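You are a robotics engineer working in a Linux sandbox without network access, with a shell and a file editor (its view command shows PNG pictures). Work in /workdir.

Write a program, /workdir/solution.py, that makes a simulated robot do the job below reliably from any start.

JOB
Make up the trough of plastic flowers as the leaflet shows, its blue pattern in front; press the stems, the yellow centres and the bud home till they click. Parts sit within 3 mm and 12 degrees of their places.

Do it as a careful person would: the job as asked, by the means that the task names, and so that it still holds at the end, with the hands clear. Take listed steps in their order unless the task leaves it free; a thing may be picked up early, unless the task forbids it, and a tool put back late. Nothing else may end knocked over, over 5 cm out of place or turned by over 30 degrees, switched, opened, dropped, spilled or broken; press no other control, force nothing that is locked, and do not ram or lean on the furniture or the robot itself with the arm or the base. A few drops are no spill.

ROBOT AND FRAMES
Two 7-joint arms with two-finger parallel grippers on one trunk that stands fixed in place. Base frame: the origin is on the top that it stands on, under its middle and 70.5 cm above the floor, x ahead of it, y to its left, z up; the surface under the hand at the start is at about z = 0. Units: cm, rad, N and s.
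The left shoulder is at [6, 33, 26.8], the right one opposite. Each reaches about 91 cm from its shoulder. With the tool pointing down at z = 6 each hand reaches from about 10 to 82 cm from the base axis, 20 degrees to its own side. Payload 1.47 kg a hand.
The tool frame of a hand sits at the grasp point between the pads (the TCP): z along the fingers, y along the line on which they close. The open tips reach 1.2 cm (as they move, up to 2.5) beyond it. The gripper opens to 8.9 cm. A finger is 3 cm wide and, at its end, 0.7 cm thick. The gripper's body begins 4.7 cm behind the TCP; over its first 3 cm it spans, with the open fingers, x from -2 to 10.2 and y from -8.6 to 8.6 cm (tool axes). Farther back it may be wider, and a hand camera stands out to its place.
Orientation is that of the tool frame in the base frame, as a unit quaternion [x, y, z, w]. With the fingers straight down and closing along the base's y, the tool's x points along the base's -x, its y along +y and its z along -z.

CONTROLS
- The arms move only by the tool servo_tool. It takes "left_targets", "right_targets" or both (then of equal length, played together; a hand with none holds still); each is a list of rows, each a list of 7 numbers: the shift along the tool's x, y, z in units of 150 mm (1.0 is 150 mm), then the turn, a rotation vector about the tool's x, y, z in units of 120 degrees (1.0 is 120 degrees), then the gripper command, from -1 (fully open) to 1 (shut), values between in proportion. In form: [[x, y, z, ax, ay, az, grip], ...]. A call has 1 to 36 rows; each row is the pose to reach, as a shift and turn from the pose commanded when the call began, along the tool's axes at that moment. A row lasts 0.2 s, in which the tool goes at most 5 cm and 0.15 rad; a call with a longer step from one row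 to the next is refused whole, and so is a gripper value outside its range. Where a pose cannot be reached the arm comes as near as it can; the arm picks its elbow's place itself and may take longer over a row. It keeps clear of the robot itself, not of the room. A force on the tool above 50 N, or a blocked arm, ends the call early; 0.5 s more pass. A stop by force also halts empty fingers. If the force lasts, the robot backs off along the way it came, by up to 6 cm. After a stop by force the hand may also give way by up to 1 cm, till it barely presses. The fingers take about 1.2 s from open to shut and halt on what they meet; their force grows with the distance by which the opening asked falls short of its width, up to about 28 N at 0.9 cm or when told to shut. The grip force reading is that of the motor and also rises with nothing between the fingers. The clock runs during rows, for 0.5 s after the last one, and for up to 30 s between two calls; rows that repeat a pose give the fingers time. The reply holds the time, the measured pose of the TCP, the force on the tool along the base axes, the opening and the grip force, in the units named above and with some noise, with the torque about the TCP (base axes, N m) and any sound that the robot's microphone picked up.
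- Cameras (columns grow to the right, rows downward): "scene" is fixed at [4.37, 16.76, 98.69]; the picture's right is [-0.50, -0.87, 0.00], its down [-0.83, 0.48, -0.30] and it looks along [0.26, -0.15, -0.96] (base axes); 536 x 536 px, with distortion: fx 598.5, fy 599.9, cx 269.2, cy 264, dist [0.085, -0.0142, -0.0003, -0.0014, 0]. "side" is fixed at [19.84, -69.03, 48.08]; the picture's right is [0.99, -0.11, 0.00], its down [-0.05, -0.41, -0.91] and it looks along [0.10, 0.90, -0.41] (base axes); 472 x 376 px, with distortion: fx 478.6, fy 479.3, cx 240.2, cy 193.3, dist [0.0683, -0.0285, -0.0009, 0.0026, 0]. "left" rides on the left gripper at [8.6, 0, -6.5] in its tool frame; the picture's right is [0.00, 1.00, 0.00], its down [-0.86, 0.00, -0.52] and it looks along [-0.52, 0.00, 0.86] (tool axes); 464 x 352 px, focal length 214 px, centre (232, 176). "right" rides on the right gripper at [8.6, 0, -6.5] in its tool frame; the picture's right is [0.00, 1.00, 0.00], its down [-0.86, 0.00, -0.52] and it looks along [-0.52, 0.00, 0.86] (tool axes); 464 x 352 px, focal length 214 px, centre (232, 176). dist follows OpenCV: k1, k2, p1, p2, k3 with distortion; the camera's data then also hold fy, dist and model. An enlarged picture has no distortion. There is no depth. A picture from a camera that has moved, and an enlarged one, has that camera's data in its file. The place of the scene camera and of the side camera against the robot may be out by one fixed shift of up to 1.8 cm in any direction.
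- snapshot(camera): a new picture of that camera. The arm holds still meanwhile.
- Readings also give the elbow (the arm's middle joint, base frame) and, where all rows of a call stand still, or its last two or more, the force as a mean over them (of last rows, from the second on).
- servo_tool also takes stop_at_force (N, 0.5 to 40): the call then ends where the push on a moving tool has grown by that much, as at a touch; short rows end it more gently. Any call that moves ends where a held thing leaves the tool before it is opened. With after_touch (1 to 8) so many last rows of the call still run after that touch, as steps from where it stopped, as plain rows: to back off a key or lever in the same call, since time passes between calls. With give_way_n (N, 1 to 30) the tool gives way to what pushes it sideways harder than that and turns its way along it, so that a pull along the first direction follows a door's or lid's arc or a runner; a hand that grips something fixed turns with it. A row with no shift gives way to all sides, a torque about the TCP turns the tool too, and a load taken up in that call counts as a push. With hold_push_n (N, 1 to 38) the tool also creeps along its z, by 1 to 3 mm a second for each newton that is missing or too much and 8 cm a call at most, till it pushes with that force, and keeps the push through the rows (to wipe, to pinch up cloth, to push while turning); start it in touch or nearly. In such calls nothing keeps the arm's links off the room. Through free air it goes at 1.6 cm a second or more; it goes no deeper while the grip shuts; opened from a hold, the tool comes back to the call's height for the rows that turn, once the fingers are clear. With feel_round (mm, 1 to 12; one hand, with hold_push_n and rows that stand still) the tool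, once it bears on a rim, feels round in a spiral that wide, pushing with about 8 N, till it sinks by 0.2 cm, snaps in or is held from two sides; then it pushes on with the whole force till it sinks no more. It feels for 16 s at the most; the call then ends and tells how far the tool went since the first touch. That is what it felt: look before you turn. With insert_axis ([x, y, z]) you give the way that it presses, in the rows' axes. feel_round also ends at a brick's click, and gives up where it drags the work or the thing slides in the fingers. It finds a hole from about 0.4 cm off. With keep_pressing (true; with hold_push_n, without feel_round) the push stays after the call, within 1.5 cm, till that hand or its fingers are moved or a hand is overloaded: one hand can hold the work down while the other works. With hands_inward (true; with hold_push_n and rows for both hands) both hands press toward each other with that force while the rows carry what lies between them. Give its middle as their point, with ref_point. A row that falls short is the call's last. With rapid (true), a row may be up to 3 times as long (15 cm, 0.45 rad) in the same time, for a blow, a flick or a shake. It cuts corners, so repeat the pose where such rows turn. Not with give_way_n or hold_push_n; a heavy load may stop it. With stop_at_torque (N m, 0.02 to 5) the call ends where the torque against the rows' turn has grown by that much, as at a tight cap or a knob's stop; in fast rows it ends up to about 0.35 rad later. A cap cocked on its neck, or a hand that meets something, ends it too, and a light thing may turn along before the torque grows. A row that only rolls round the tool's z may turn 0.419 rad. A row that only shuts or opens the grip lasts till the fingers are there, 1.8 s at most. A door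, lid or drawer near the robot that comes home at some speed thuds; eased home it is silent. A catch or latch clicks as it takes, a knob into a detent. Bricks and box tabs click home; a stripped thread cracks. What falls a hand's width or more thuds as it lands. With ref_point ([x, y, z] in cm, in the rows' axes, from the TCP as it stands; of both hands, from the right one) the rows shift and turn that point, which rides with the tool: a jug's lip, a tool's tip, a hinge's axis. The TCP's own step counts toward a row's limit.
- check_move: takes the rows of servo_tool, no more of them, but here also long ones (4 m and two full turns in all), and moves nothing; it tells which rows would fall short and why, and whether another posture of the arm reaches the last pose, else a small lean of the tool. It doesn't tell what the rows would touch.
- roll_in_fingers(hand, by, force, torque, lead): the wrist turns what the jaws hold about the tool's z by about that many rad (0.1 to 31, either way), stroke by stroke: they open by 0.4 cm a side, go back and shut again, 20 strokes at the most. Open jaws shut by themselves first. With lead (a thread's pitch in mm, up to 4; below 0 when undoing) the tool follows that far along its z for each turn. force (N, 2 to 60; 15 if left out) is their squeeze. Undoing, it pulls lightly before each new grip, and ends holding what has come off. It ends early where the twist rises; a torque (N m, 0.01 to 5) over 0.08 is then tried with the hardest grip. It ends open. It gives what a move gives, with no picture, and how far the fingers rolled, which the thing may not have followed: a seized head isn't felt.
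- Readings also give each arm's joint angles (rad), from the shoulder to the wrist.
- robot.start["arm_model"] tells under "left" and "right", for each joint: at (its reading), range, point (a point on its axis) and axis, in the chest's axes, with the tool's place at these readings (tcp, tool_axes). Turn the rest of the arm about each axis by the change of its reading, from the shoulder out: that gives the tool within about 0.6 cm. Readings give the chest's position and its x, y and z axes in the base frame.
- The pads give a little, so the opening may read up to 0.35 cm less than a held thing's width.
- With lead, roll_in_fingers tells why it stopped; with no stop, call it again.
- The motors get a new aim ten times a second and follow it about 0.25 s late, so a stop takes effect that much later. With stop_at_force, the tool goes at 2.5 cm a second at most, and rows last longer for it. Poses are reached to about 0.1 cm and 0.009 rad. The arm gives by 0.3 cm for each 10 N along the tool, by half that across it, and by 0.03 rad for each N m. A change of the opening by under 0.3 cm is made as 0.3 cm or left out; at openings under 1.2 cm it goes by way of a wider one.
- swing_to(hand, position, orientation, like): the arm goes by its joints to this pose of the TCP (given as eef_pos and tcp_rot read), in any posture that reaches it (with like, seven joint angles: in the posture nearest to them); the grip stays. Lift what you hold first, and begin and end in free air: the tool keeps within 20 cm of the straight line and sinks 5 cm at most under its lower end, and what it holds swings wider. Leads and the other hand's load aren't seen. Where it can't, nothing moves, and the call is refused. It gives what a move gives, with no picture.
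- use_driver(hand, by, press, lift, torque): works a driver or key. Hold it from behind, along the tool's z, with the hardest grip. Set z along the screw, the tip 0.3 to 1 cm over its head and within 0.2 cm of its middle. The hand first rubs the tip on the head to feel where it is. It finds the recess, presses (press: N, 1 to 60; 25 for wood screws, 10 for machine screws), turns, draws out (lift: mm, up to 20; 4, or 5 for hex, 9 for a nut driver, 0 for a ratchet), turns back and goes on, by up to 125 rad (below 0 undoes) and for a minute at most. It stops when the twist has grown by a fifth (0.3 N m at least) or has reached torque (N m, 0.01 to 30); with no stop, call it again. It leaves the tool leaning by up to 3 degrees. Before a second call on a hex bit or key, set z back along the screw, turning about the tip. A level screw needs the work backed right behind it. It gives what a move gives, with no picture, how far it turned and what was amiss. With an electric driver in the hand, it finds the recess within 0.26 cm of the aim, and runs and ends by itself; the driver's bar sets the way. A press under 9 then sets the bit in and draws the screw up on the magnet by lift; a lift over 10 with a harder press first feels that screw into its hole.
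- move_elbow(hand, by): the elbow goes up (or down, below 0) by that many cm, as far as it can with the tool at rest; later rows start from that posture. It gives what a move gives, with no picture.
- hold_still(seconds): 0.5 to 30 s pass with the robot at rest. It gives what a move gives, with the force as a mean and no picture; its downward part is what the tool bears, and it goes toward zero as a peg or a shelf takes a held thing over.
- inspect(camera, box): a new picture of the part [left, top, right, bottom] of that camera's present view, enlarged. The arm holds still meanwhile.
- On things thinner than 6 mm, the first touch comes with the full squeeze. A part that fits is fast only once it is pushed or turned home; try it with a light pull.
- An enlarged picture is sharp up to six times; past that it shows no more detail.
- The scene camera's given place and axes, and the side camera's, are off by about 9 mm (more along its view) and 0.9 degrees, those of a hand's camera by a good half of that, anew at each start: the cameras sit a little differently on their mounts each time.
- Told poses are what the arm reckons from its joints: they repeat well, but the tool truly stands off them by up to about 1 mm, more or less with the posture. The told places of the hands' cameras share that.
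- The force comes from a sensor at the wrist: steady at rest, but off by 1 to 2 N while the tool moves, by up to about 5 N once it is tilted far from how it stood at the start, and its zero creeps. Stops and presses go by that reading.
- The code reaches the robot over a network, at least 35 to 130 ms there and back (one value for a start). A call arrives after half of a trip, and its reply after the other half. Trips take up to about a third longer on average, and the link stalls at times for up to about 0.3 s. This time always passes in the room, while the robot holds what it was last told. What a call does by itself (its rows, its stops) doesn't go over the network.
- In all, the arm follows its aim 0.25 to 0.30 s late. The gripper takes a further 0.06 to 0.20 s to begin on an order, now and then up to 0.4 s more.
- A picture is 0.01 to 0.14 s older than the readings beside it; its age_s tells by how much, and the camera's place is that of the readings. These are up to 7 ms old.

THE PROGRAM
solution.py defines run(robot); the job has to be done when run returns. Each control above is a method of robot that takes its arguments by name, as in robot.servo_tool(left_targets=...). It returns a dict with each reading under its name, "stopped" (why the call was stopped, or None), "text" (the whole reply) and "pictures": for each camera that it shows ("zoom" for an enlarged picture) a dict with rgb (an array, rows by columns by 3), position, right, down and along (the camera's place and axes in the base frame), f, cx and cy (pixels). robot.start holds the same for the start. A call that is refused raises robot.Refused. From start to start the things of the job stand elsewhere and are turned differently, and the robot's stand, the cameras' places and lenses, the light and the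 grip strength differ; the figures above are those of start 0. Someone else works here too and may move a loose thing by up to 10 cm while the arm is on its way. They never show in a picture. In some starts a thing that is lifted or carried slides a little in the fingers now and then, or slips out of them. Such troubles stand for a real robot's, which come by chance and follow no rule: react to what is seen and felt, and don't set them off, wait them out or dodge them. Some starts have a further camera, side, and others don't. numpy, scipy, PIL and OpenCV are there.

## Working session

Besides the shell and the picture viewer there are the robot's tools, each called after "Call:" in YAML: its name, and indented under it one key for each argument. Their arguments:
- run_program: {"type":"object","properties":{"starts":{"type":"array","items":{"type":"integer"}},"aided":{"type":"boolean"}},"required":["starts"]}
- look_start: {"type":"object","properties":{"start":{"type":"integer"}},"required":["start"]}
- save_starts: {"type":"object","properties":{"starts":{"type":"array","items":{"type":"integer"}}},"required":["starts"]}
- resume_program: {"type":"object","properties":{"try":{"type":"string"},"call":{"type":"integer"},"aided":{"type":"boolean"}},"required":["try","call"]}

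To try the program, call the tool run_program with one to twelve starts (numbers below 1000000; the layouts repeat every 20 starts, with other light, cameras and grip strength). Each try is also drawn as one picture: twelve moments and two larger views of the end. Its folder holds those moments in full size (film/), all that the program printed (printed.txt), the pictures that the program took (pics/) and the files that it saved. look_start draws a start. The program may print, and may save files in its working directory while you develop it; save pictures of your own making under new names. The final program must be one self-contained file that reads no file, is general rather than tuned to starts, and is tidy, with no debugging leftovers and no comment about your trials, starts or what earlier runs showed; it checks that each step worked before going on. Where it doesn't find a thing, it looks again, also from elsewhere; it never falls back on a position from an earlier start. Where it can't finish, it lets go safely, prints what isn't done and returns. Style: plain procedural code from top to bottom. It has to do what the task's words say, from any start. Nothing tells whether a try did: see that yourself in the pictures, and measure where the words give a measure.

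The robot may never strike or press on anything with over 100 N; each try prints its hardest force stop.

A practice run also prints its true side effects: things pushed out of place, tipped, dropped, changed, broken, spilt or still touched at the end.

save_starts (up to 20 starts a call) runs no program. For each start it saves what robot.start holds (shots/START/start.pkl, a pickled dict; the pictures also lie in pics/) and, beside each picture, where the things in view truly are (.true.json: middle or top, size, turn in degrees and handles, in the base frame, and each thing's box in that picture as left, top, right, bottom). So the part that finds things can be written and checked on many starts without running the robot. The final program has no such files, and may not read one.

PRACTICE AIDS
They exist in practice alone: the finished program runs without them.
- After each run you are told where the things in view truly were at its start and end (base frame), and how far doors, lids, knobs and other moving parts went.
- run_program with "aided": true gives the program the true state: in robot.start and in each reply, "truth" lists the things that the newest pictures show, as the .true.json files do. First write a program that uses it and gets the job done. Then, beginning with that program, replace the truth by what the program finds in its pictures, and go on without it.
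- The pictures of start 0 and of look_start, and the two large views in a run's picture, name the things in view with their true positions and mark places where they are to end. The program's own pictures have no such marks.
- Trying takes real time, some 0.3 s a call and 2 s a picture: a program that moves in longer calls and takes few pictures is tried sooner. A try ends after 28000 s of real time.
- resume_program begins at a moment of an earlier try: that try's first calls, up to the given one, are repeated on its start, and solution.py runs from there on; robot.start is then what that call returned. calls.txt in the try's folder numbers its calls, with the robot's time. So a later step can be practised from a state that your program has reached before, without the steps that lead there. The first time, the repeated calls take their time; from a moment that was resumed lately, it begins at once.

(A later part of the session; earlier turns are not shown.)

```bash
cd /workdir; ls -la . src dev; wc -l src/*; cat src/00_head.py src/10_arms.py src/20_mesh.py src/25_shapes.py
```

```text
.:
total 84
drwxr-xr-x  9 agent agent  4096 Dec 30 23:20 .
drwxr-xr-x 22 root  root   4096 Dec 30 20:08 ..
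drwxr-xr-x  2 agent agent  4096 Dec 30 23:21 __pycache__
drwxr-xr-x  2 agent agent  4096 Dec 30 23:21 dev
drwxr-xr-x  2 agent agent  4096 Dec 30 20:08 pics
drwxr-xr-x 15 agent agent  4096 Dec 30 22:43 runs
drwxr-xr-x 22 agent agent  4096 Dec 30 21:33 shots
-rw-r--r--  1 agent agent 46767 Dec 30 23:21 solution.py
drwxr-xr-x  2 agent agent  4096 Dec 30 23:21 src
drwxr-xr-x  3 agent agent  4096 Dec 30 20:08 start0

dev:
total 14288
drwxr-xr-x 2 agent agent    4096 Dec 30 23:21 .
drwxr-xr-x 9 agent agent    4096 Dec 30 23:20 ..
-rw-r--r-- 1 agent agent    2302 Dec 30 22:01 ba.py
-rw-r--r-- 1 agent agent    4678 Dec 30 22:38 base.py
-rw-r--r-- 1 agent agent     542 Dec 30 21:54 c0.py
-rw-r--r-- 1 agent agent     320 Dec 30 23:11 cal0.npy
-rw-r--r-- 1 agent agent     352 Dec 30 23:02 calyx.npy
-rw-r--r-- 1 agent agent    1947 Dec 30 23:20 dry.py
-rw-r--r-- 1 agent agent    1408 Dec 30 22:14 hull.py
-rw-r--r-- 1 agent agent    2077 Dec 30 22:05 kin0.py
-rw-r--r-- 1 agent agent    2698 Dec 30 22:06 kin1.py
-rw-r--r-- 1 agent agent     432 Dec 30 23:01 large.npy
-rw-r--r-- 1 agent agent     392 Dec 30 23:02 leaf.npy
-rw-r--r-- 1 agent agent    2567 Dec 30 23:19 lib.py
-rw-r--r-- 1 agent agent    1447 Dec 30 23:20 log.py
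-rw-r--r-- 1 agent agent 3838497 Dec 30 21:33 m0.png
-rw-r--r-- 1 agent agent 3887073 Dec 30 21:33 m1.png
-rw-r--r-- 1 agent agent     696 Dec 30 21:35 mk.py
-rwxr-xr-x 1 agent agent     107 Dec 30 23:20 mkx.sh
-rw-r--r-- 1 agent agent     825 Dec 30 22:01 ml.py
-rw-r--r-- 1 agent agent   12757 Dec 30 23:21 mock.py
-rw-r--r-- 1 agent agent     556 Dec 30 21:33 mont.py
-rw-r--r-- 1 agent agent    1981 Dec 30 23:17 pfit.py
-rw-r--r-- 1 agent agent    5653 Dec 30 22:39 plan0.py
-rw-r--r-- 1 agent agent    1991 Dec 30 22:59 q.py
-rw-r--r-- 1 agent agent    1950 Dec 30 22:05 rect.py
-rw-r--r-- 1 agent agent    3930 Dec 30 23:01 shapefit.py
-rw-r--r-- 1 agent agent     745 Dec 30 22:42 shapes0.py
-rw-r--r-- 1 agent agent     432 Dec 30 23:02 small.npy
-rw-r--r-- 1 agent agent     391 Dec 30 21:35 t1.py
-rw-r--r-- 1 agent agent    1184 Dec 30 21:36 t2.py
-rw-r--r-- 1 agent agent    1096 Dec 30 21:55 t3.py
-rw-r--r-- 1 agent agent    1638 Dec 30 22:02 t4.py
-rw-r--r-- 1 agent agent    1906 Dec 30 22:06 t5.py
-rw-r--r-- 1 agent agent    1136 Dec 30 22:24 t6.py
-rw-r--r-- 1 agent agent    2551 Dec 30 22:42 t7.py
-rw-r--r-- 1 agent agent    1391 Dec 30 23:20 t8.py
-rw-r--r-- 1 agent agent     463 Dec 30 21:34 tr.py
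-rw-r--r-- 1 agent agent  642371 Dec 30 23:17 v.png
-rw-r--r-- 1 agent agent 2297218 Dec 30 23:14 v2.png
-rw-r--r-- 1 agent agent 1286732 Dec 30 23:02 v_calyx.png
-rw-r--r-- 1 agent agent  409105 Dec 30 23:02 v_leaf.png
-rw-r--r-- 1 agent agent 2081143 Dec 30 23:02 v_small.png
-rw-r--r-- 1 agent agent    4466 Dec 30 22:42 x.py

src:
total 60
drwxr-xr-x 2 agent agent  4096 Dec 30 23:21 .
drwxr-xr-x 9 agent agent  4096 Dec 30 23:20 ..
-rw-r--r-- 1 agent agent  2200 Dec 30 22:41 00_head.py
-rw-r--r-- 1 agent agent  5713 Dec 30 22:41 10_arms.py
-rw-r--r-- 1 agent agent  3329 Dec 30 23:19 20_mesh.py
-rw-r--r-- 1 agent agent  2510 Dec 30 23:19 25_shapes.py
-rw-r--r-- 1 agent agent 10783 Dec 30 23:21 30_move.py
-rw-r--r-- 1 agent agent 12035 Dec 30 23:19 40_see.py
-rw-r--r-- 1 agent agent  7568 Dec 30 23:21 50_survey.py
   75 src/00_head.py
  126 src/10_arms.py
   73 src/20_mesh.py
   45 src/25_shapes.py
  237 src/30_move.py
  238 src/40_see.py
  159 src/50_survey.py
  953 total
"""Make up the trough of plastic flowers as the leaflet shows.

Units are cm, N and degrees (joint angles in rad). A pose is a 4 x 4 matrix.
The file runs from the bottom layer up: poses, the arms, the shapes of the
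parts, clearance and moves, seeing, handling, and last the job itself.
"""
import cv2
import numpy as np
from scipy import ndimage
from scipy.optimize import least_squares
from scipy.spatial import cKDTree
from scipy.spatial.distance import cdist
from scipy.spatial.transform import Rotation

HANDS = ('left', 'right')
UP = np.array([0., 0., 1.])
NOW = {}      # the robot, its latest readings and the place of the bench
ARMS = {}     # per hand: joints, camera mount, opening and load
THINGS = []   # what has been found: dicts with kind, colour and pose


class Trouble(Exception):
    """A step did not work out; the caller may try it anew."""


# ---------------------------------------------------------------- poses

def frame(place=(0, 0, 0), axes=np.eye(3)):
    pose = np.eye(4)
    pose[:3, :3], pose[:3, 3] = axes, place
    return pose


def turned(axis, degrees):
    return frame(axes=Rotation.from_euler(axis, degrees, degrees=True).as_matrix())


def shifted(pose, by):
    return frame(pose[:3, 3] + by, pose[:3, :3])


def inv(pose):
    return frame(-pose[:3, :3].T @ pose[:3, 3], pose[:3, :3].T)


def carry(pose, points):
    return np.asarray(points, float) @ pose[:3, :3].T + pose[:3, 3]


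def unit(vectors):
    return vectors / (np.linalg.norm(vectors, axis=-1, keepdims=True) + 1e-12)


def apart(a, b):
    """Distance and angle between two poses."""
    step = inv(a) @ b
    return np.linalg.norm(step[:3, 3]), np.degrees(Rotation.from_matrix(step[:3, :3]).magnitude())


def tilt(pose):
    return np.degrees(np.arccos(np.clip(pose[2, 2], -1, 1)))


def heading(pose):
    return np.degrees(np.arctan2(pose[1, 0] - pose[0, 1], pose[0, 0] + pose[1, 1]))


def wrapped(degrees, period=360.):
    return (degrees + period / 2) % period - period / 2


def downward(yaw, lean=0., roll=0.):
    """Tool pointing down with its camera toward yaw; lean raises the camera."""
    return turned('z', yaw) @ turned('x', 180) @ turned('y', lean) @ turned('x', roll)


# ---------------------------------------------------------------- the arms

UPPER_ARM = np.array([5.25, 0, 29.3])
FOREARM = np.array([-7.75, 0, 34.25])
WRIST = np.array([-7.6, 0, 24.68])
WIDEST = 8.9


def about_z(angle):
    c, s, o = np.cos(angle), np.sin(angle), np.zeros(len(angle))
    return np.stack([c, -s, o, s, c, o, o, o, o + 1], -1).reshape(-1, 3, 3)


def about_y(angle):
    c, s, o = np.cos(angle), np.sin(angle), np.zeros(len(angle))
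    return np.stack([c, o, s, o, o + 1, o, -s, o, c], -1).reshape(-1, 3, 3)


def read_arms(start):
    for hand in HANDS:
        model = start['arm_model'][hand]
        back, signs = np.eye(3), []
        for axis, at, k in zip(model['axis'], model['at'], (2, 1, 2, 1, 2, 1, 2)):
            signs.append(np.sign((back @ axis)[k]))
            back = back @ Rotation.from_rotvec(-at * unit(np.array(axis))).as_matrix()
        ARMS[hand] = dict(
            signs=np.array(signs), range=np.array(model['range']),
            shoulder=np.array(model['point'][0]) + start['chest position'],
            roll=np.radians(heading(back @ np.array(model['tool_axes']).T)),
            gap=start[hand + '_finger_gap'], load=None, mount=np.eye(4))


def links(hand, joints):
    """Origins and axes of the seven links, for each row of joint angles."""
    arm = ARMS[hand]
    t = np.atleast_2d(joints) * arm['signs']
    axes = [about_z(t[:, 0])]
    for k in range(1, 6):
        axes.append(axes[-1] @ (about_y if k % 2 else about_z)(t[:, k]))
    axes.append(axes[-1] @ about_z(t[:, 6] + arm['roll']))
    shoulder = np.tile(arm['shoulder'], (len(t), 1))
    elbow = shoulder + axes[2] @ UPPER_ARM
    wrist = elbow + axes[3] @ FOREARM
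    origins = [shoulder, shoulder, elbow, elbow, wrist, wrist, wrist + axes[5] @ WRIST]
    return np.stack(origins, 1), np.stack(axes, 1)


def tool_at(hand, joints):
    origins, axes = links(hand, joints)
    return frame(origins[0, 6], axes[0, 6])


def postures(hand, pose, count=240):
    """Joint angles that give this tool pose, sampled along the last joint."""
    arm = ARMS[hand]
    t7 = np.linspace(-3.0, 3.0, count)
    sixth = pose[:3, :3] @ about_z(-t7 - arm['roll'])
    line = pose[:3, 3] - sixth @ WRIST - arm['shoulder']
    span = np.linalg.norm(line, axis=1)
    a, b = np.linalg.norm(UPPER_ARM), np.linalg.norm(FOREARM)
    bend = (span ** 2 - a ** 2 - b ** 2) / (2 * a * b)
    t4 = np.arctan2(*UPPER_ARM[::2]) - np.arctan2(*FOREARM[::2]) + np.arccos(np.clip(bend, -1, 1))
    chord = UPPER_ARM + about_y(t4) @ FOREARM
    slant = np.arctan2(chord[:, 0], chord[:, 2])
    aim = about_z(np.arctan2(line[:, 1], line[:, 0])) @ about_y(np.arccos(line[:, 2] / span))
    y = np.einsum('nji,nj->ni', aim, sixth[:, :, 1])
    swivel = -np.cos(t4 - slant) * y[:, 2] / (np.sin(t4 - slant) * np.hypot(y[:, 0], y[:, 1]) + 1e-12)
    found = []
    for side in (1, -1):
        psi = np.arctan2(y[:, 1], y[:, 0]) + side * np.arccos(np.clip(swivel, -1, 1))
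        third = aim @ about_z(psi) @ about_y(-slant)
        rest = np.swapaxes(third @ about_y(t4), 1, 2) @ sixth
        t5, t6 = np.arctan2(-rest[:, 0, 1], rest[:, 1, 1]), np.arctan2(-rest[:, 2, 0], rest[:, 2, 2])
        for s in (1, -1):
            t1 = np.arctan2(s * third[:, 1, 2], s * third[:, 0, 2])
            t2 = s * np.arccos(np.clip(third[:, 2, 2], -1, 1))
            t3 = np.arctan2(s * third[:, 2, 1], -s * third[:, 2, 0])
            joints = np.stack([t1, t2, t3, t4, t5, t6, t7], 1) * arm['signs']
            inside = ((joints > arm['range'][:, 0] + 0.1) & (joints < arm['range'][:, 1] - 0.1)).all(1)
            found.append(joints[inside & (abs(bend) < 0.985) & (abs(swivel) < 1)])
    return np.concatenate(found)


def tip_reach(gap):
    """How far the finger tips stand beyond the tool point at this opening."""
    return np.sqrt(5.5 ** 2 - (gap / 2 - 0.9) ** 2) - 3.0


def chain(points, radius):
    """Balls (x, y, z, r) along a broken line."""
    balls = [[*points[0], radius]]
        count = int(np.ceil(np.linalg.norm(np.subtract(b, a)) / radius))
        balls += [[*p, radius] for p in np.linspace(a, b, count + 1)[1:]]
    return balls


ARM_HULL = [
    (1, chain([(0, 0, 0), (0, -8, 0), (0, -8, 9), (0, 0, 13), (0, 0, 20)], 5.5)),
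    (2, chain([(-5.25, 0, -9), (-3, -5, -4), (0, -6, 0)], 5.5)),
    (3, chain([(0, 6, 0), (-7.75, 3, 3), (-7.75, 0, 16)], 6.0)),
    (4, chain([(0, 0, -18), (0, 8, -9), (0, 8, 0), (0, -2, 0)], 4.8)),
    (5, chain([(0, 0, 0), (-7.6, 0, 0)], 5.3) + chain([(-7.6, 0, 4), (-7.6, 0, 9)], 4.6))]
ARM_LINK = np.array([k for k, balls in ARM_HULL for _ in balls])
ARM_BALLS = np.array([ball for _, balls in ARM_HULL for ball in balls], float)


def hand_balls(gap):
    """The gripper, its fingers and its camera as balls in the tool frame."""
    tip, y = tip_reach(gap), gap / 2
    half = chain([(x, y + 0.35, tip - z) for x, z in ((-1.15, 3.7), (-1.15, 0.36), (1.15, 0.36), (1.15, 3.7))], 0.36)
    half += chain([(0, y + 0.7, tip - 1.3), (0, y + 0.7, tip - 3.7)], 0.7)
    for x in (-0.6, 0.6):
        half += chain([(x, y + 1.3, tip - 4.9), (x, y + 2.8, tip - 6.0), (x / 3, 4.1 + 0.36 * gap, tip - 7.0)], 1.3)
        half += [[x, 1.1, -6.7, 2.2], [x, 3.3, -6.7, 2.2]]
    half += [[0, 0.7, -9.5, 3.4], [0, 2.2, -9.5, 3.4], [0, 1.5, -13, 4.0]]
    middle = [[-4.2, 0, -9, 2.3], [-4.2, 0, -11.3, 2.3], [8.9, 0, -7.0, 2.3], [6.2, 0, -10.2, 1.4]]
    return np.vstack([half, np.array(half) * [1, -1, 1, 1], middle])


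def arm_points(hand, joints):
    origins, axes = links(hand, joints)
    centres = ARM_BALLS[:, :3] * [1, 1 if hand == 'left' else -1, 1]
    return origins[:, ARM_LINK] + np.einsum('nkij,kj->nki', axes[:, ARM_LINK], centres)


# ---------------------------------------------------------------- shapes

def grid_faces(rows, columns, closed):
    index = np.arange(rows * columns).reshape(rows, columns)
    if closed:
        index = np.c_[index, index[:, 0]]
    a, b, c, d = (part.ravel() for part in (index[:-1, :-1], index[:-1, 1:], index[1:, 1:], index[1:, :-1]))
    return np.r_[np.c_[a, b, c], np.c_[a, c, d]]


def lathe(profile, sides=20):
    """A round piece from (radius, height) pairs."""
    angles = np.arange(sides) * 2 * np.pi / sides
    points = [(r * np.cos(a), r * np.sin(a), z) for r, z in profile for a in angles]
    return [(np.array(points), grid_faces(len(profile), sides, True))]


def slab(profile, corner, pose=np.eye(4)):
    """A box-like piece with cut corners from (half length, half width, height) rings."""
    points = []
    for x, y, z in profile:
        cut = min(corner, x / 2, y / 2)
        half = [(x, y - cut, z), (x - cut, y, z), (cut - x, y, z), (-x, y - cut, z)]
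        points += half + [(-u, -v, w) for u, v, w in half]
    return [(carry(pose, points), grid_faces(len(profile), 8, True))]


def brick(x, y, low, high, corner=0.02, pose=np.eye(4)):
    return slab([(0.01, 0.01, low), (x, y, low), (x, y, high), (0.01, 0.01, high)], corner, pose)


def hub(radius, height):
    return lathe([(0.01, 0), (radius, 0), (radius, height), (0.01, height)])


def petals(count, ribs):
    """A ring of petals. A rib is radius, height, half width, and how far its ends lie in and up."""
    points = [(r - inward * a * a, half * a, z + rise * a * a)
              for r, z, half, inward, rise in ribs for a in np.linspace(-1, 1, 5)]
    return [(carry(turned('z', 360 * k / count), points), grid_faces(len(ribs), 5, False)) for k in range(count)]


def thinned(points, step):
    return points[np.unique(np.round(points / step), axis=0, return_index=True)[1]]


def surface(pieces, step):
    """Points all over the pieces, about a step apart."""
    cloud = []
    for points, faces in pieces:
        for a, b, c in points[faces]:
            n, m, o = (int(np.linalg.norm(side) / step) + 2 for side in (a - b, b - c, c - a))
            a, b, c = (a, b, c) if n <= min(m, o) else (b, c, a) if m <= o else (c, a, b)
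            cloud.append(np.linspace(np.linspace(a, b, min(n, m, o)), c, max(n, m, o)).reshape(-1, 3))
    return thinned(np.vstack(cloud), step)


def shape(pieces, unseen=(), step=0.22, **facts):
    """Join pieces to one mesh. Unseen pieces have another colour: they only take up room."""
    starts = np.cumsum([0] + [len(points) for points, _ in pieces])
    points = np.vstack([points for points, _ in pieces])
    faces = np.vstack([faces + start for (_, faces), start in zip(pieces, starts)])
    sides = {}
    for k, face in enumerate(faces):
        for a, b in zip(face, np.roll(face, 1)):
            sides.setdefault((min(a, b), max(a, b)), []).append(k)
    cloud = surface([*pieces, *unseen], step)
    middle = np.array([0, 0, (cloud[:, 2].min() + cloud[:, 2].max()) / 2])
    return dict(pieces=pieces, points=points, faces=faces, edges=np.array(list(sides)), cloud=cloud, middle=middle,
                beside=np.array([(pair[0], pair[-1]) for pair in sides.values()]), height=cloud[:, 2].max(),
                radius=np.linalg.norm(cloud - middle, axis=1).max(), **facts)


FOOT = [(0.01, 0), (0.37, 0), (0.47, 0.15), (0.47, 3.6), (0.7, 3.85), (0.7, 4.1), (0.42, 4.1)]
PIN = 3.4
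SOIL = 6.2
HOLES = np.array([[-7.5, 0, SOIL], [0, 0, SOIL], [7.5, 0, SOIL], [4.0, 2.4, SOIL]])


def stem(length):
    top = [(0.42, length - PIN), (0.25, length - PIN), (0.25, length - 0.1), (0.2, length), (0.01, length)]
    return shape(lathe(FOOT + top, 12), period=15)


def pads(gap):
    """The ends of the fingers in the tool frame."""
    pieces = []
    for side in (0, 180):
        pose = turned('z', side) @ frame([0, gap / 2, tip_reach(gap) - 2]) @ turned('x', -90)
        pieces += brick(1.4, 1.88, 0, 0.2, 0.25, pose) + brick(1.5, 2, 0.2, 0.7, 0.3, pose) + brick(0.75, 1.3, 0.7, 1.3, 0.35, pose)
    return shape(pieces)


SHAPES = dict(
    board=shape(brick(14.5, 27, 0, 0.8, pose=frame([3, 0, 0])), step=2),
    rack=shape(brick(2, 9.5, 0, 3)),
    trough=shape(slab([(10.75, 4.1, 0), (10.75, 4.1, 6.8), (10.4, 3.75, 6.8), (10.4, 3.75, SOIL), (0.01, 0.01, SOIL)], 0.6), period=360),
    ring=shape(lathe([(0.01, 0), (0.8, 0)])),
    short=stem(11.8), medium=stem(14.8), long=stem(17.8),
    bud=shape(lathe(FOOT + [(0.42, 15.8), (0.01, 15.8)], 12),
              lathe([(0.42, 15.7), (0.85, 16.2), (0.95, 16.9), (0.8, 17.7), (0.2, 18.7), (0.01, 18.7)]), period=15),
    leaf=shape(hub(0.79, 1.37) + petals(2, [
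        [0.66, 0.52, 0.21, 0.02, -0.11], [1.21, 0.92, 0.94, -0.11, 0.12], [1.73, 1.18, 1.15, -0.03, 0.18],
        [2.35, 1.45, 1.09, 0.05, 0.2], [3.01, 1.62, 0.72, 0.09, 0.12], [3.61, 1.53, 0.12, 0.02, 0.03]]), period=180),
    calyx=shape(hub(0.8, 1.16) + petals(5, [
        [0.56, 0.66, 0.11, 0.04, 0.05], [0.92, 0.78, 0.41, -0.07, 0.09], [1.19, 0.88, 0.47, -0.04, 0.05],
        [1.5, 0.99, 0.42, -0.05, 0], [1.79, 1.02, 0.3, 0.08, 0.01]]), period=72),
    large=shape(hub(0.61, 0.6) + petals(6, [
        [0.55, 0.22, 0.3, 0.08, 0], [1.61, 0.48, 0.84, 0.15, -0.04], [2.49, 0.73, 1.22, 0.39, -0.11],
        [2.67, 1.01, 1.39, 0.38, -0.06], [2.82, 1.63, 1.18, 0.2, -0.09], [2.94, 2.06, 0.84, 0.12, 0.03],
        [3.0, 2.27, 0.43, 0.06, 0.01]]), period=60),
    small=shape(hub(0.61, 0.6) + petals(5, [
        [0.55, 0.2, 0.33, 0.11, 0], [1.29, 0.35, 0.78, 0.24, -0.03], [1.72, 0.45, 1.05, 0.35, -0.04],
        [1.85, 0.83, 1.14, 0.35, -0.09], [1.98, 1.43, 0.92, 0.26, 0.1], [2.04, 1.78, 0.65, 0.11, -0.07],
        [2.06, 1.86, 0.28, 0.05, 0.01]]), period=72),
    centre=shape(lathe([(0.01, 0), (0.805, 0), (0.805, 1.57), (0.4, 1.99), (0.01, 1.99)]), period=15))
```

```bash
cd /workdir; cat src/30_move.py
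```

```text
# ---------------------------------------------------------------- clearance

BOARD_TOP = 0.8
# A zone is the pose of its middle and its half sizes. Those of the furniture are given from
# the bench frame, which lies on the table under the trough's place on the board.
FURNITURE = [
    (frame([2.45, 46.75, 0]) @ turned('z', -9.4), (11, 16.8, 41.5)),   # trolley
    (frame([26.75, 52.5, 0]) @ turned('z', 4), (8.8, 20.3, 110)),      # shelves
    (frame([6, -45, 0]), (17, 15.5, 7.5)),                             # mallet and box
    (frame([38.5, -53.5, 0]), (21.5, 16.5, 30)),                       # cans and bottle
    (frame([30.1, 2, 11.1]) @ turned('y', 27), (5, 21.2, 15.5))]       # leaflet
BOARD = (frame([3, 0, 0]), (14.5, 27, BOARD_TOP))
TABLE = (frame([45, 15, -5]), (55, 105, 5))
POST = (frame([0.25, 0, 0]), (8.25, 6, 110))
FREE_AIR = 1.2


def on_bench(zones):
    return [(NOW['bench'] @ pose, half) for pose, half in zones]


def points_of(things):
    return np.vstack([carry(thing['pose'], SHAPES[thing['kind']]['cloud']) for thing in things] + [[0, 0, -99]])


def all_but(*things):
    """The things that stand about, less these and less what a hand holds."""
    left_out = [*things, *(ARMS[hand]['load'] for hand in HANDS)]
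    return [thing for thing in THINGS if not any(thing is other for other in left_out)]


def surroundings(hand, things, parked=False):
    """All that this hand's arm has to keep off: zones, points of things, the robot."""
    other = HANDS[hand == 'left']
    joints = ARMS[other]['park'] if parked else joints_now(other)
    balls = hand_balls(WIDEST)[::4]
    robot = [np.c_[arm_points(other, joints)[0], ARM_BALLS[:, 3]],
             np.c_[carry(tool_at(other, joints), balls[:, :3]), balls[:, 3] + 1.5]]
    for x, y, z in (ARMS[h]['shoulder'] for h in HANDS):
        robot.append(chain([(x, y, -2), (x, y, 0)], 6.6) + chain([(x, y, 4), (x, y, z - 6)], 5.0))
    return dict(zones=on_bench(FURNITURE + [BOARD] + NOW['unknown']) + [TABLE, POST], things=cKDTree(points_of(things)),
                robot=np.vstack(robot), others=len(robot[0]) + len(robot[1]))


def room_at(points, radii, around, robot, enough=4.0):
    """Least gap between each set of balls and the surroundings, as far as it matters."""
    flat = points.reshape(-1, 3)
    gap = around['things'].query(flat, distance_upper_bound=enough + radii.max())[0]
    gap = np.minimum(gap, (cdist(flat, robot[:, :3]) - robot[:, 3]).min(1))
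    for pose, half in around['zones']:
        gap = np.minimum(gap, np.linalg.norm(np.maximum(abs(carry(inv(pose), flat)) - half, 0), axis=1))
    return np.minimum((gap.reshape(points.shape[:2]) - radii).min(1), enough)


def hand_room(poses, balls, around):
    poses = np.asarray(poses)
    points = np.einsum('nij,kj->nki', poses[:, :3, :3], balls[:, :3]) + poses[:, None, :3, 3]
    return room_at(points, balls[:, 3], around, around['robot'])


def arm_room(hand, joints, around):
    """Least gap of the arm to its surroundings and to itself, for each row of joint angles."""
    points, far = arm_points(hand, joints), ARM_LINK >= 4
    room = np.minimum(room_at(points[:, far], ARM_BALLS[far, 3], around, around['robot']),
                      room_at(points[:, ~far], ARM_BALLS[~far, 3], around, around['robot'][:around['others']]))
    origins, axes = links(hand, joints)
    ends = origins[:, 6, None] + np.einsum('nij,kj->nki', axes[:, 6], [[0, 0, -2], [0, 0, -9], [8.9, 0, -7]])
    ends, radii = np.concatenate([ends, points[:, far]], 1), np.r_[3, 4.5, 2, ARM_BALLS[far, 3]]
    own = np.linalg.norm(ends[:, :, None] - points[:, None, ARM_LINK == 1], axis=3) - radii[:, None] - 7.0
    return np.minimum(room, own.min((1, 2)))


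def load_balls(thing, grasp):
    """Balls round a thing that is held; grasp is its pose in the tool frame."""
    cloud = thinned(SHAPES[thing['kind']]['cloud'], 0.7 + 0.8 * (thing['kind'] == 'trough'))
    return np.c_[carry(grasp, cloud), np.full(len(cloud), 0.1)]


def carried_balls(hand):
    arm = ARMS[hand]
    balls = hand_balls(NOW['read'][hand + '_finger_gap'])
    return balls if arm['load'] is None else np.vstack([balls, load_balls(arm['load'], arm['load']['grasp'])])


def best_postures(hand, poses, around):
    """Postures for the first pose, best first, from which the arm can follow all the poses; and their costs."""
    first = joints = postures(hand, poses[0], 120)
    room, strain = np.full(len(first), 9.), np.zeros(len(first))
    for k, pose in enumerate(poses):
        following = postures(hand, pose, 480) if k else first
        if not len(following) or not (room > 0.5).any():
            return first[:0], strain[:0]
        steps = cdist(joints, following)
        joints = following[steps.argmin(1)]
        room = np.where(steps.min(1) < 0.9, np.minimum(room, arm_room(hand, joints, around)), -1)
        spare = np.minimum(joints - ARMS[hand]['range'][:, 0], ARMS[hand]['range'][:, 1] - joints)
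        strain = np.maximum(strain, 6 * np.maximum(0.45 - spare, 0).sum(1) + 2 * steps.min(1))
    cost = (1.5 * np.maximum(4 - room, 0) + strain + abs(first[:, 2]) + 0.6 * abs(first[:, 4])
            + 0.15 * abs(first - joints_now(hand)).sum(1))
    ranks = [k for k in np.argsort(cost) if room[k] > 0.5]
    return first[ranks], cost[ranks]


def find_way(hand, goal, around):
    """Postures that lead to the goal along straight, clear lines of the joints."""
    start, balls = joints_now(hand), carried_balls(hand)

    def room(joints):
        origins, axes = links(hand, joints)
        poses = np.concatenate([axes[:, 6], origins[:, 6, :, None]], 2)
        return np.minimum(arm_room(hand, joints, around), hand_room(poses, balls, around)), origins[:, 6]

    ends = np.minimum(room(np.array([start, goal]))[0] - 0.25, FREE_AIR)

    def clear(a, b):
        count = int(np.ceil(abs((b - a) * [6, 6, 4, 4, 3, 3, 1.5]).max() * 5)) + 2
        for share in (np.linspace(0, 1, 7), np.linspace(0, 1, count)):
            joints = a + (b - a) * share[:, None]
            need = np.minimum(2.0, np.minimum(ends[0] + 6 * abs(joints - start).max(1), ends[1] + 6 * abs(joints - goal).max(1)))
            gap, path = room(joints)
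            stray = np.linalg.norm(path - (path[0] + (path[-1] - path[0]) * share[:, None]), axis=1).max()
            if (gap < need).any() or stray > 15 or path[:, 2].min() < path[[0, -1], 2].min() - 3.5:
                return False
        return True

    if clear(start, goal):
        return [goal]
    chance = np.random.default_rng(0)
    stops = [start + (goal - start) * chance.choice([0, 0.25, 0.5, 0.75, 1], (240, 1))
             + chance.normal(0, 1, (240, 7)) * chance.uniform(0.1, 0.6, (240, 1))]
    for end in (start, goal):
        for by in ([0, 0, 7], [0, 0, 15], [0, 0, 25], [0, -8, 10], [-6, 0, 12], [0, -15, 20]):
            near = postures(hand, shifted(tool_at(hand, end), by))
            stops.append(near[np.argsort(abs(near - end).sum(1))[:1]])
    stops = np.vstack(stops)
    limits = ARMS[hand]['range']
    stops = stops[((stops > limits[:, 0] + 0.12) & (stops < limits[:, 1] - 0.12)).all(1) & (stops[:, 3] < 2.7)]
    stops = stops[room(stops)[0] > 2.5]
    stops = stops[np.argsort(np.linalg.norm(stops - start, axis=1) + np.linalg.norm(stops - goal, axis=1))]
    outs, ins = [], []
    for stop in stops:
        leaves, arrives = clear(start, stop), clear(stop, goal)
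        if leaves and arrives:
            return [stop, goal]
        outs += [stop] * leaves
        ins += [stop] * arrives
    pairs = sorted(((a, b) for a in outs for b in ins), key=lambda pair: np.linalg.norm(pair[0] - pair[1]))
    for a, b in pairs[:150]:
        if clear(a, b):
            return [a, b, goal]
    return []


# ---------------------------------------------------------------- moves

def order(control, **arguments):
    """Call one of the robot's controls and keep its readings."""
    try:
        reply = getattr(NOW['robot'], control)(**arguments)
    except NOW['robot'].Refused as refusal:
        raise Trouble(f'{control} was refused: {refusal}') from None
    if 'left_eef_pos' in reply:
        NOW['read'] = reply
    NOW['settled'] = control in ('hold_still', 'snapshot', 'inspect')
    return reply


def tool(hand):
    read = NOW['read']
    return frame(read[hand + '_eef_pos'], Rotation.from_quat(read[hand + '_tcp_rot']).as_matrix())


def joints_now(hand):
    return np.array(NOW['read'][hand + '_joint angles'], float)


def force(hand):
    return np.array(NOW['read'][hand + '_contact_force'], float)


def opening(hand):
    return NOW['read'][hand + '_finger_gap']


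def servo(hand, step, pace=3.0, rest=0, **options):
    """Move by a step given in the tool frame, at most pace cm a row, then rest some rows."""
    shift, turn = step[:3, 3], Rotation.from_matrix(step[:3, :3]).as_rotvec()
    count = int(np.clip(np.ceil(max(np.linalg.norm(shift) / pace, np.linalg.norm(turn) / 0.1)), 1, 36 - rest))
    grip = float(np.clip(1 - 2 * ARMS[hand]['gap'] / WIDEST, -1, 1))
    rows = [[*(shift * k / count / 15), *(turn * k / count / np.radians(120)), grip]
            for k in [*range(1, count + 1), *[count] * rest]]
    return order('servo_tool', **{hand + '_targets': np.array(rows).tolist()}, **options)


def slide(hand, by, **options):
    """Shift the tool by a vector given in the base frame."""
    return servo(hand, frame(tool(hand)[:3, :3].T @ by), **options)


def glide(hand, pose, **options):
    """Go straight to a pose nearby."""
    return servo(hand, inv(tool(hand)) @ pose, **options)


def set_gap(hand, gap):
    ARMS[hand]['gap'] = float(np.clip(gap, 0, WIDEST))
    return servo(hand, np.eye(4))


def swing(hand, goals):
    """Go through free air to the first of these postures that there is a way to."""
    for goal in goals[:48:8]:
        way = find_way(hand, goal, surroundings(hand, all_but()))
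        for joints in way:
            pose = tool_at(hand, joints)
            try:
                reply = order('swing_to', hand=hand, position=pose[:3, 3].tolist(), like=joints.tolist(),
                              orientation=Rotation.from_matrix(pose[:3, :3]).as_quat().tolist())
            except Trouble:
                break
            if reply['stopped'] or apart(tool(hand), pose)[0] > 1:
                raise Trouble(f'the {hand} arm was stopped on its way')
            if joints is way[-1]:
                return
    raise Trouble(f'there is no free way for the {hand} arm')


def park(hand):
    if abs(joints_now(hand) - ARMS[hand]['park']).max() > 0.3:
        swing(hand, [ARMS[hand]['park']])


def go_to(hand, poses):
    """Swing to the first pose, in a posture from which the arm can glide through the others."""
    swing(hand, best_postures(hand, poses, surroundings(hand, all_but()))[0])
```

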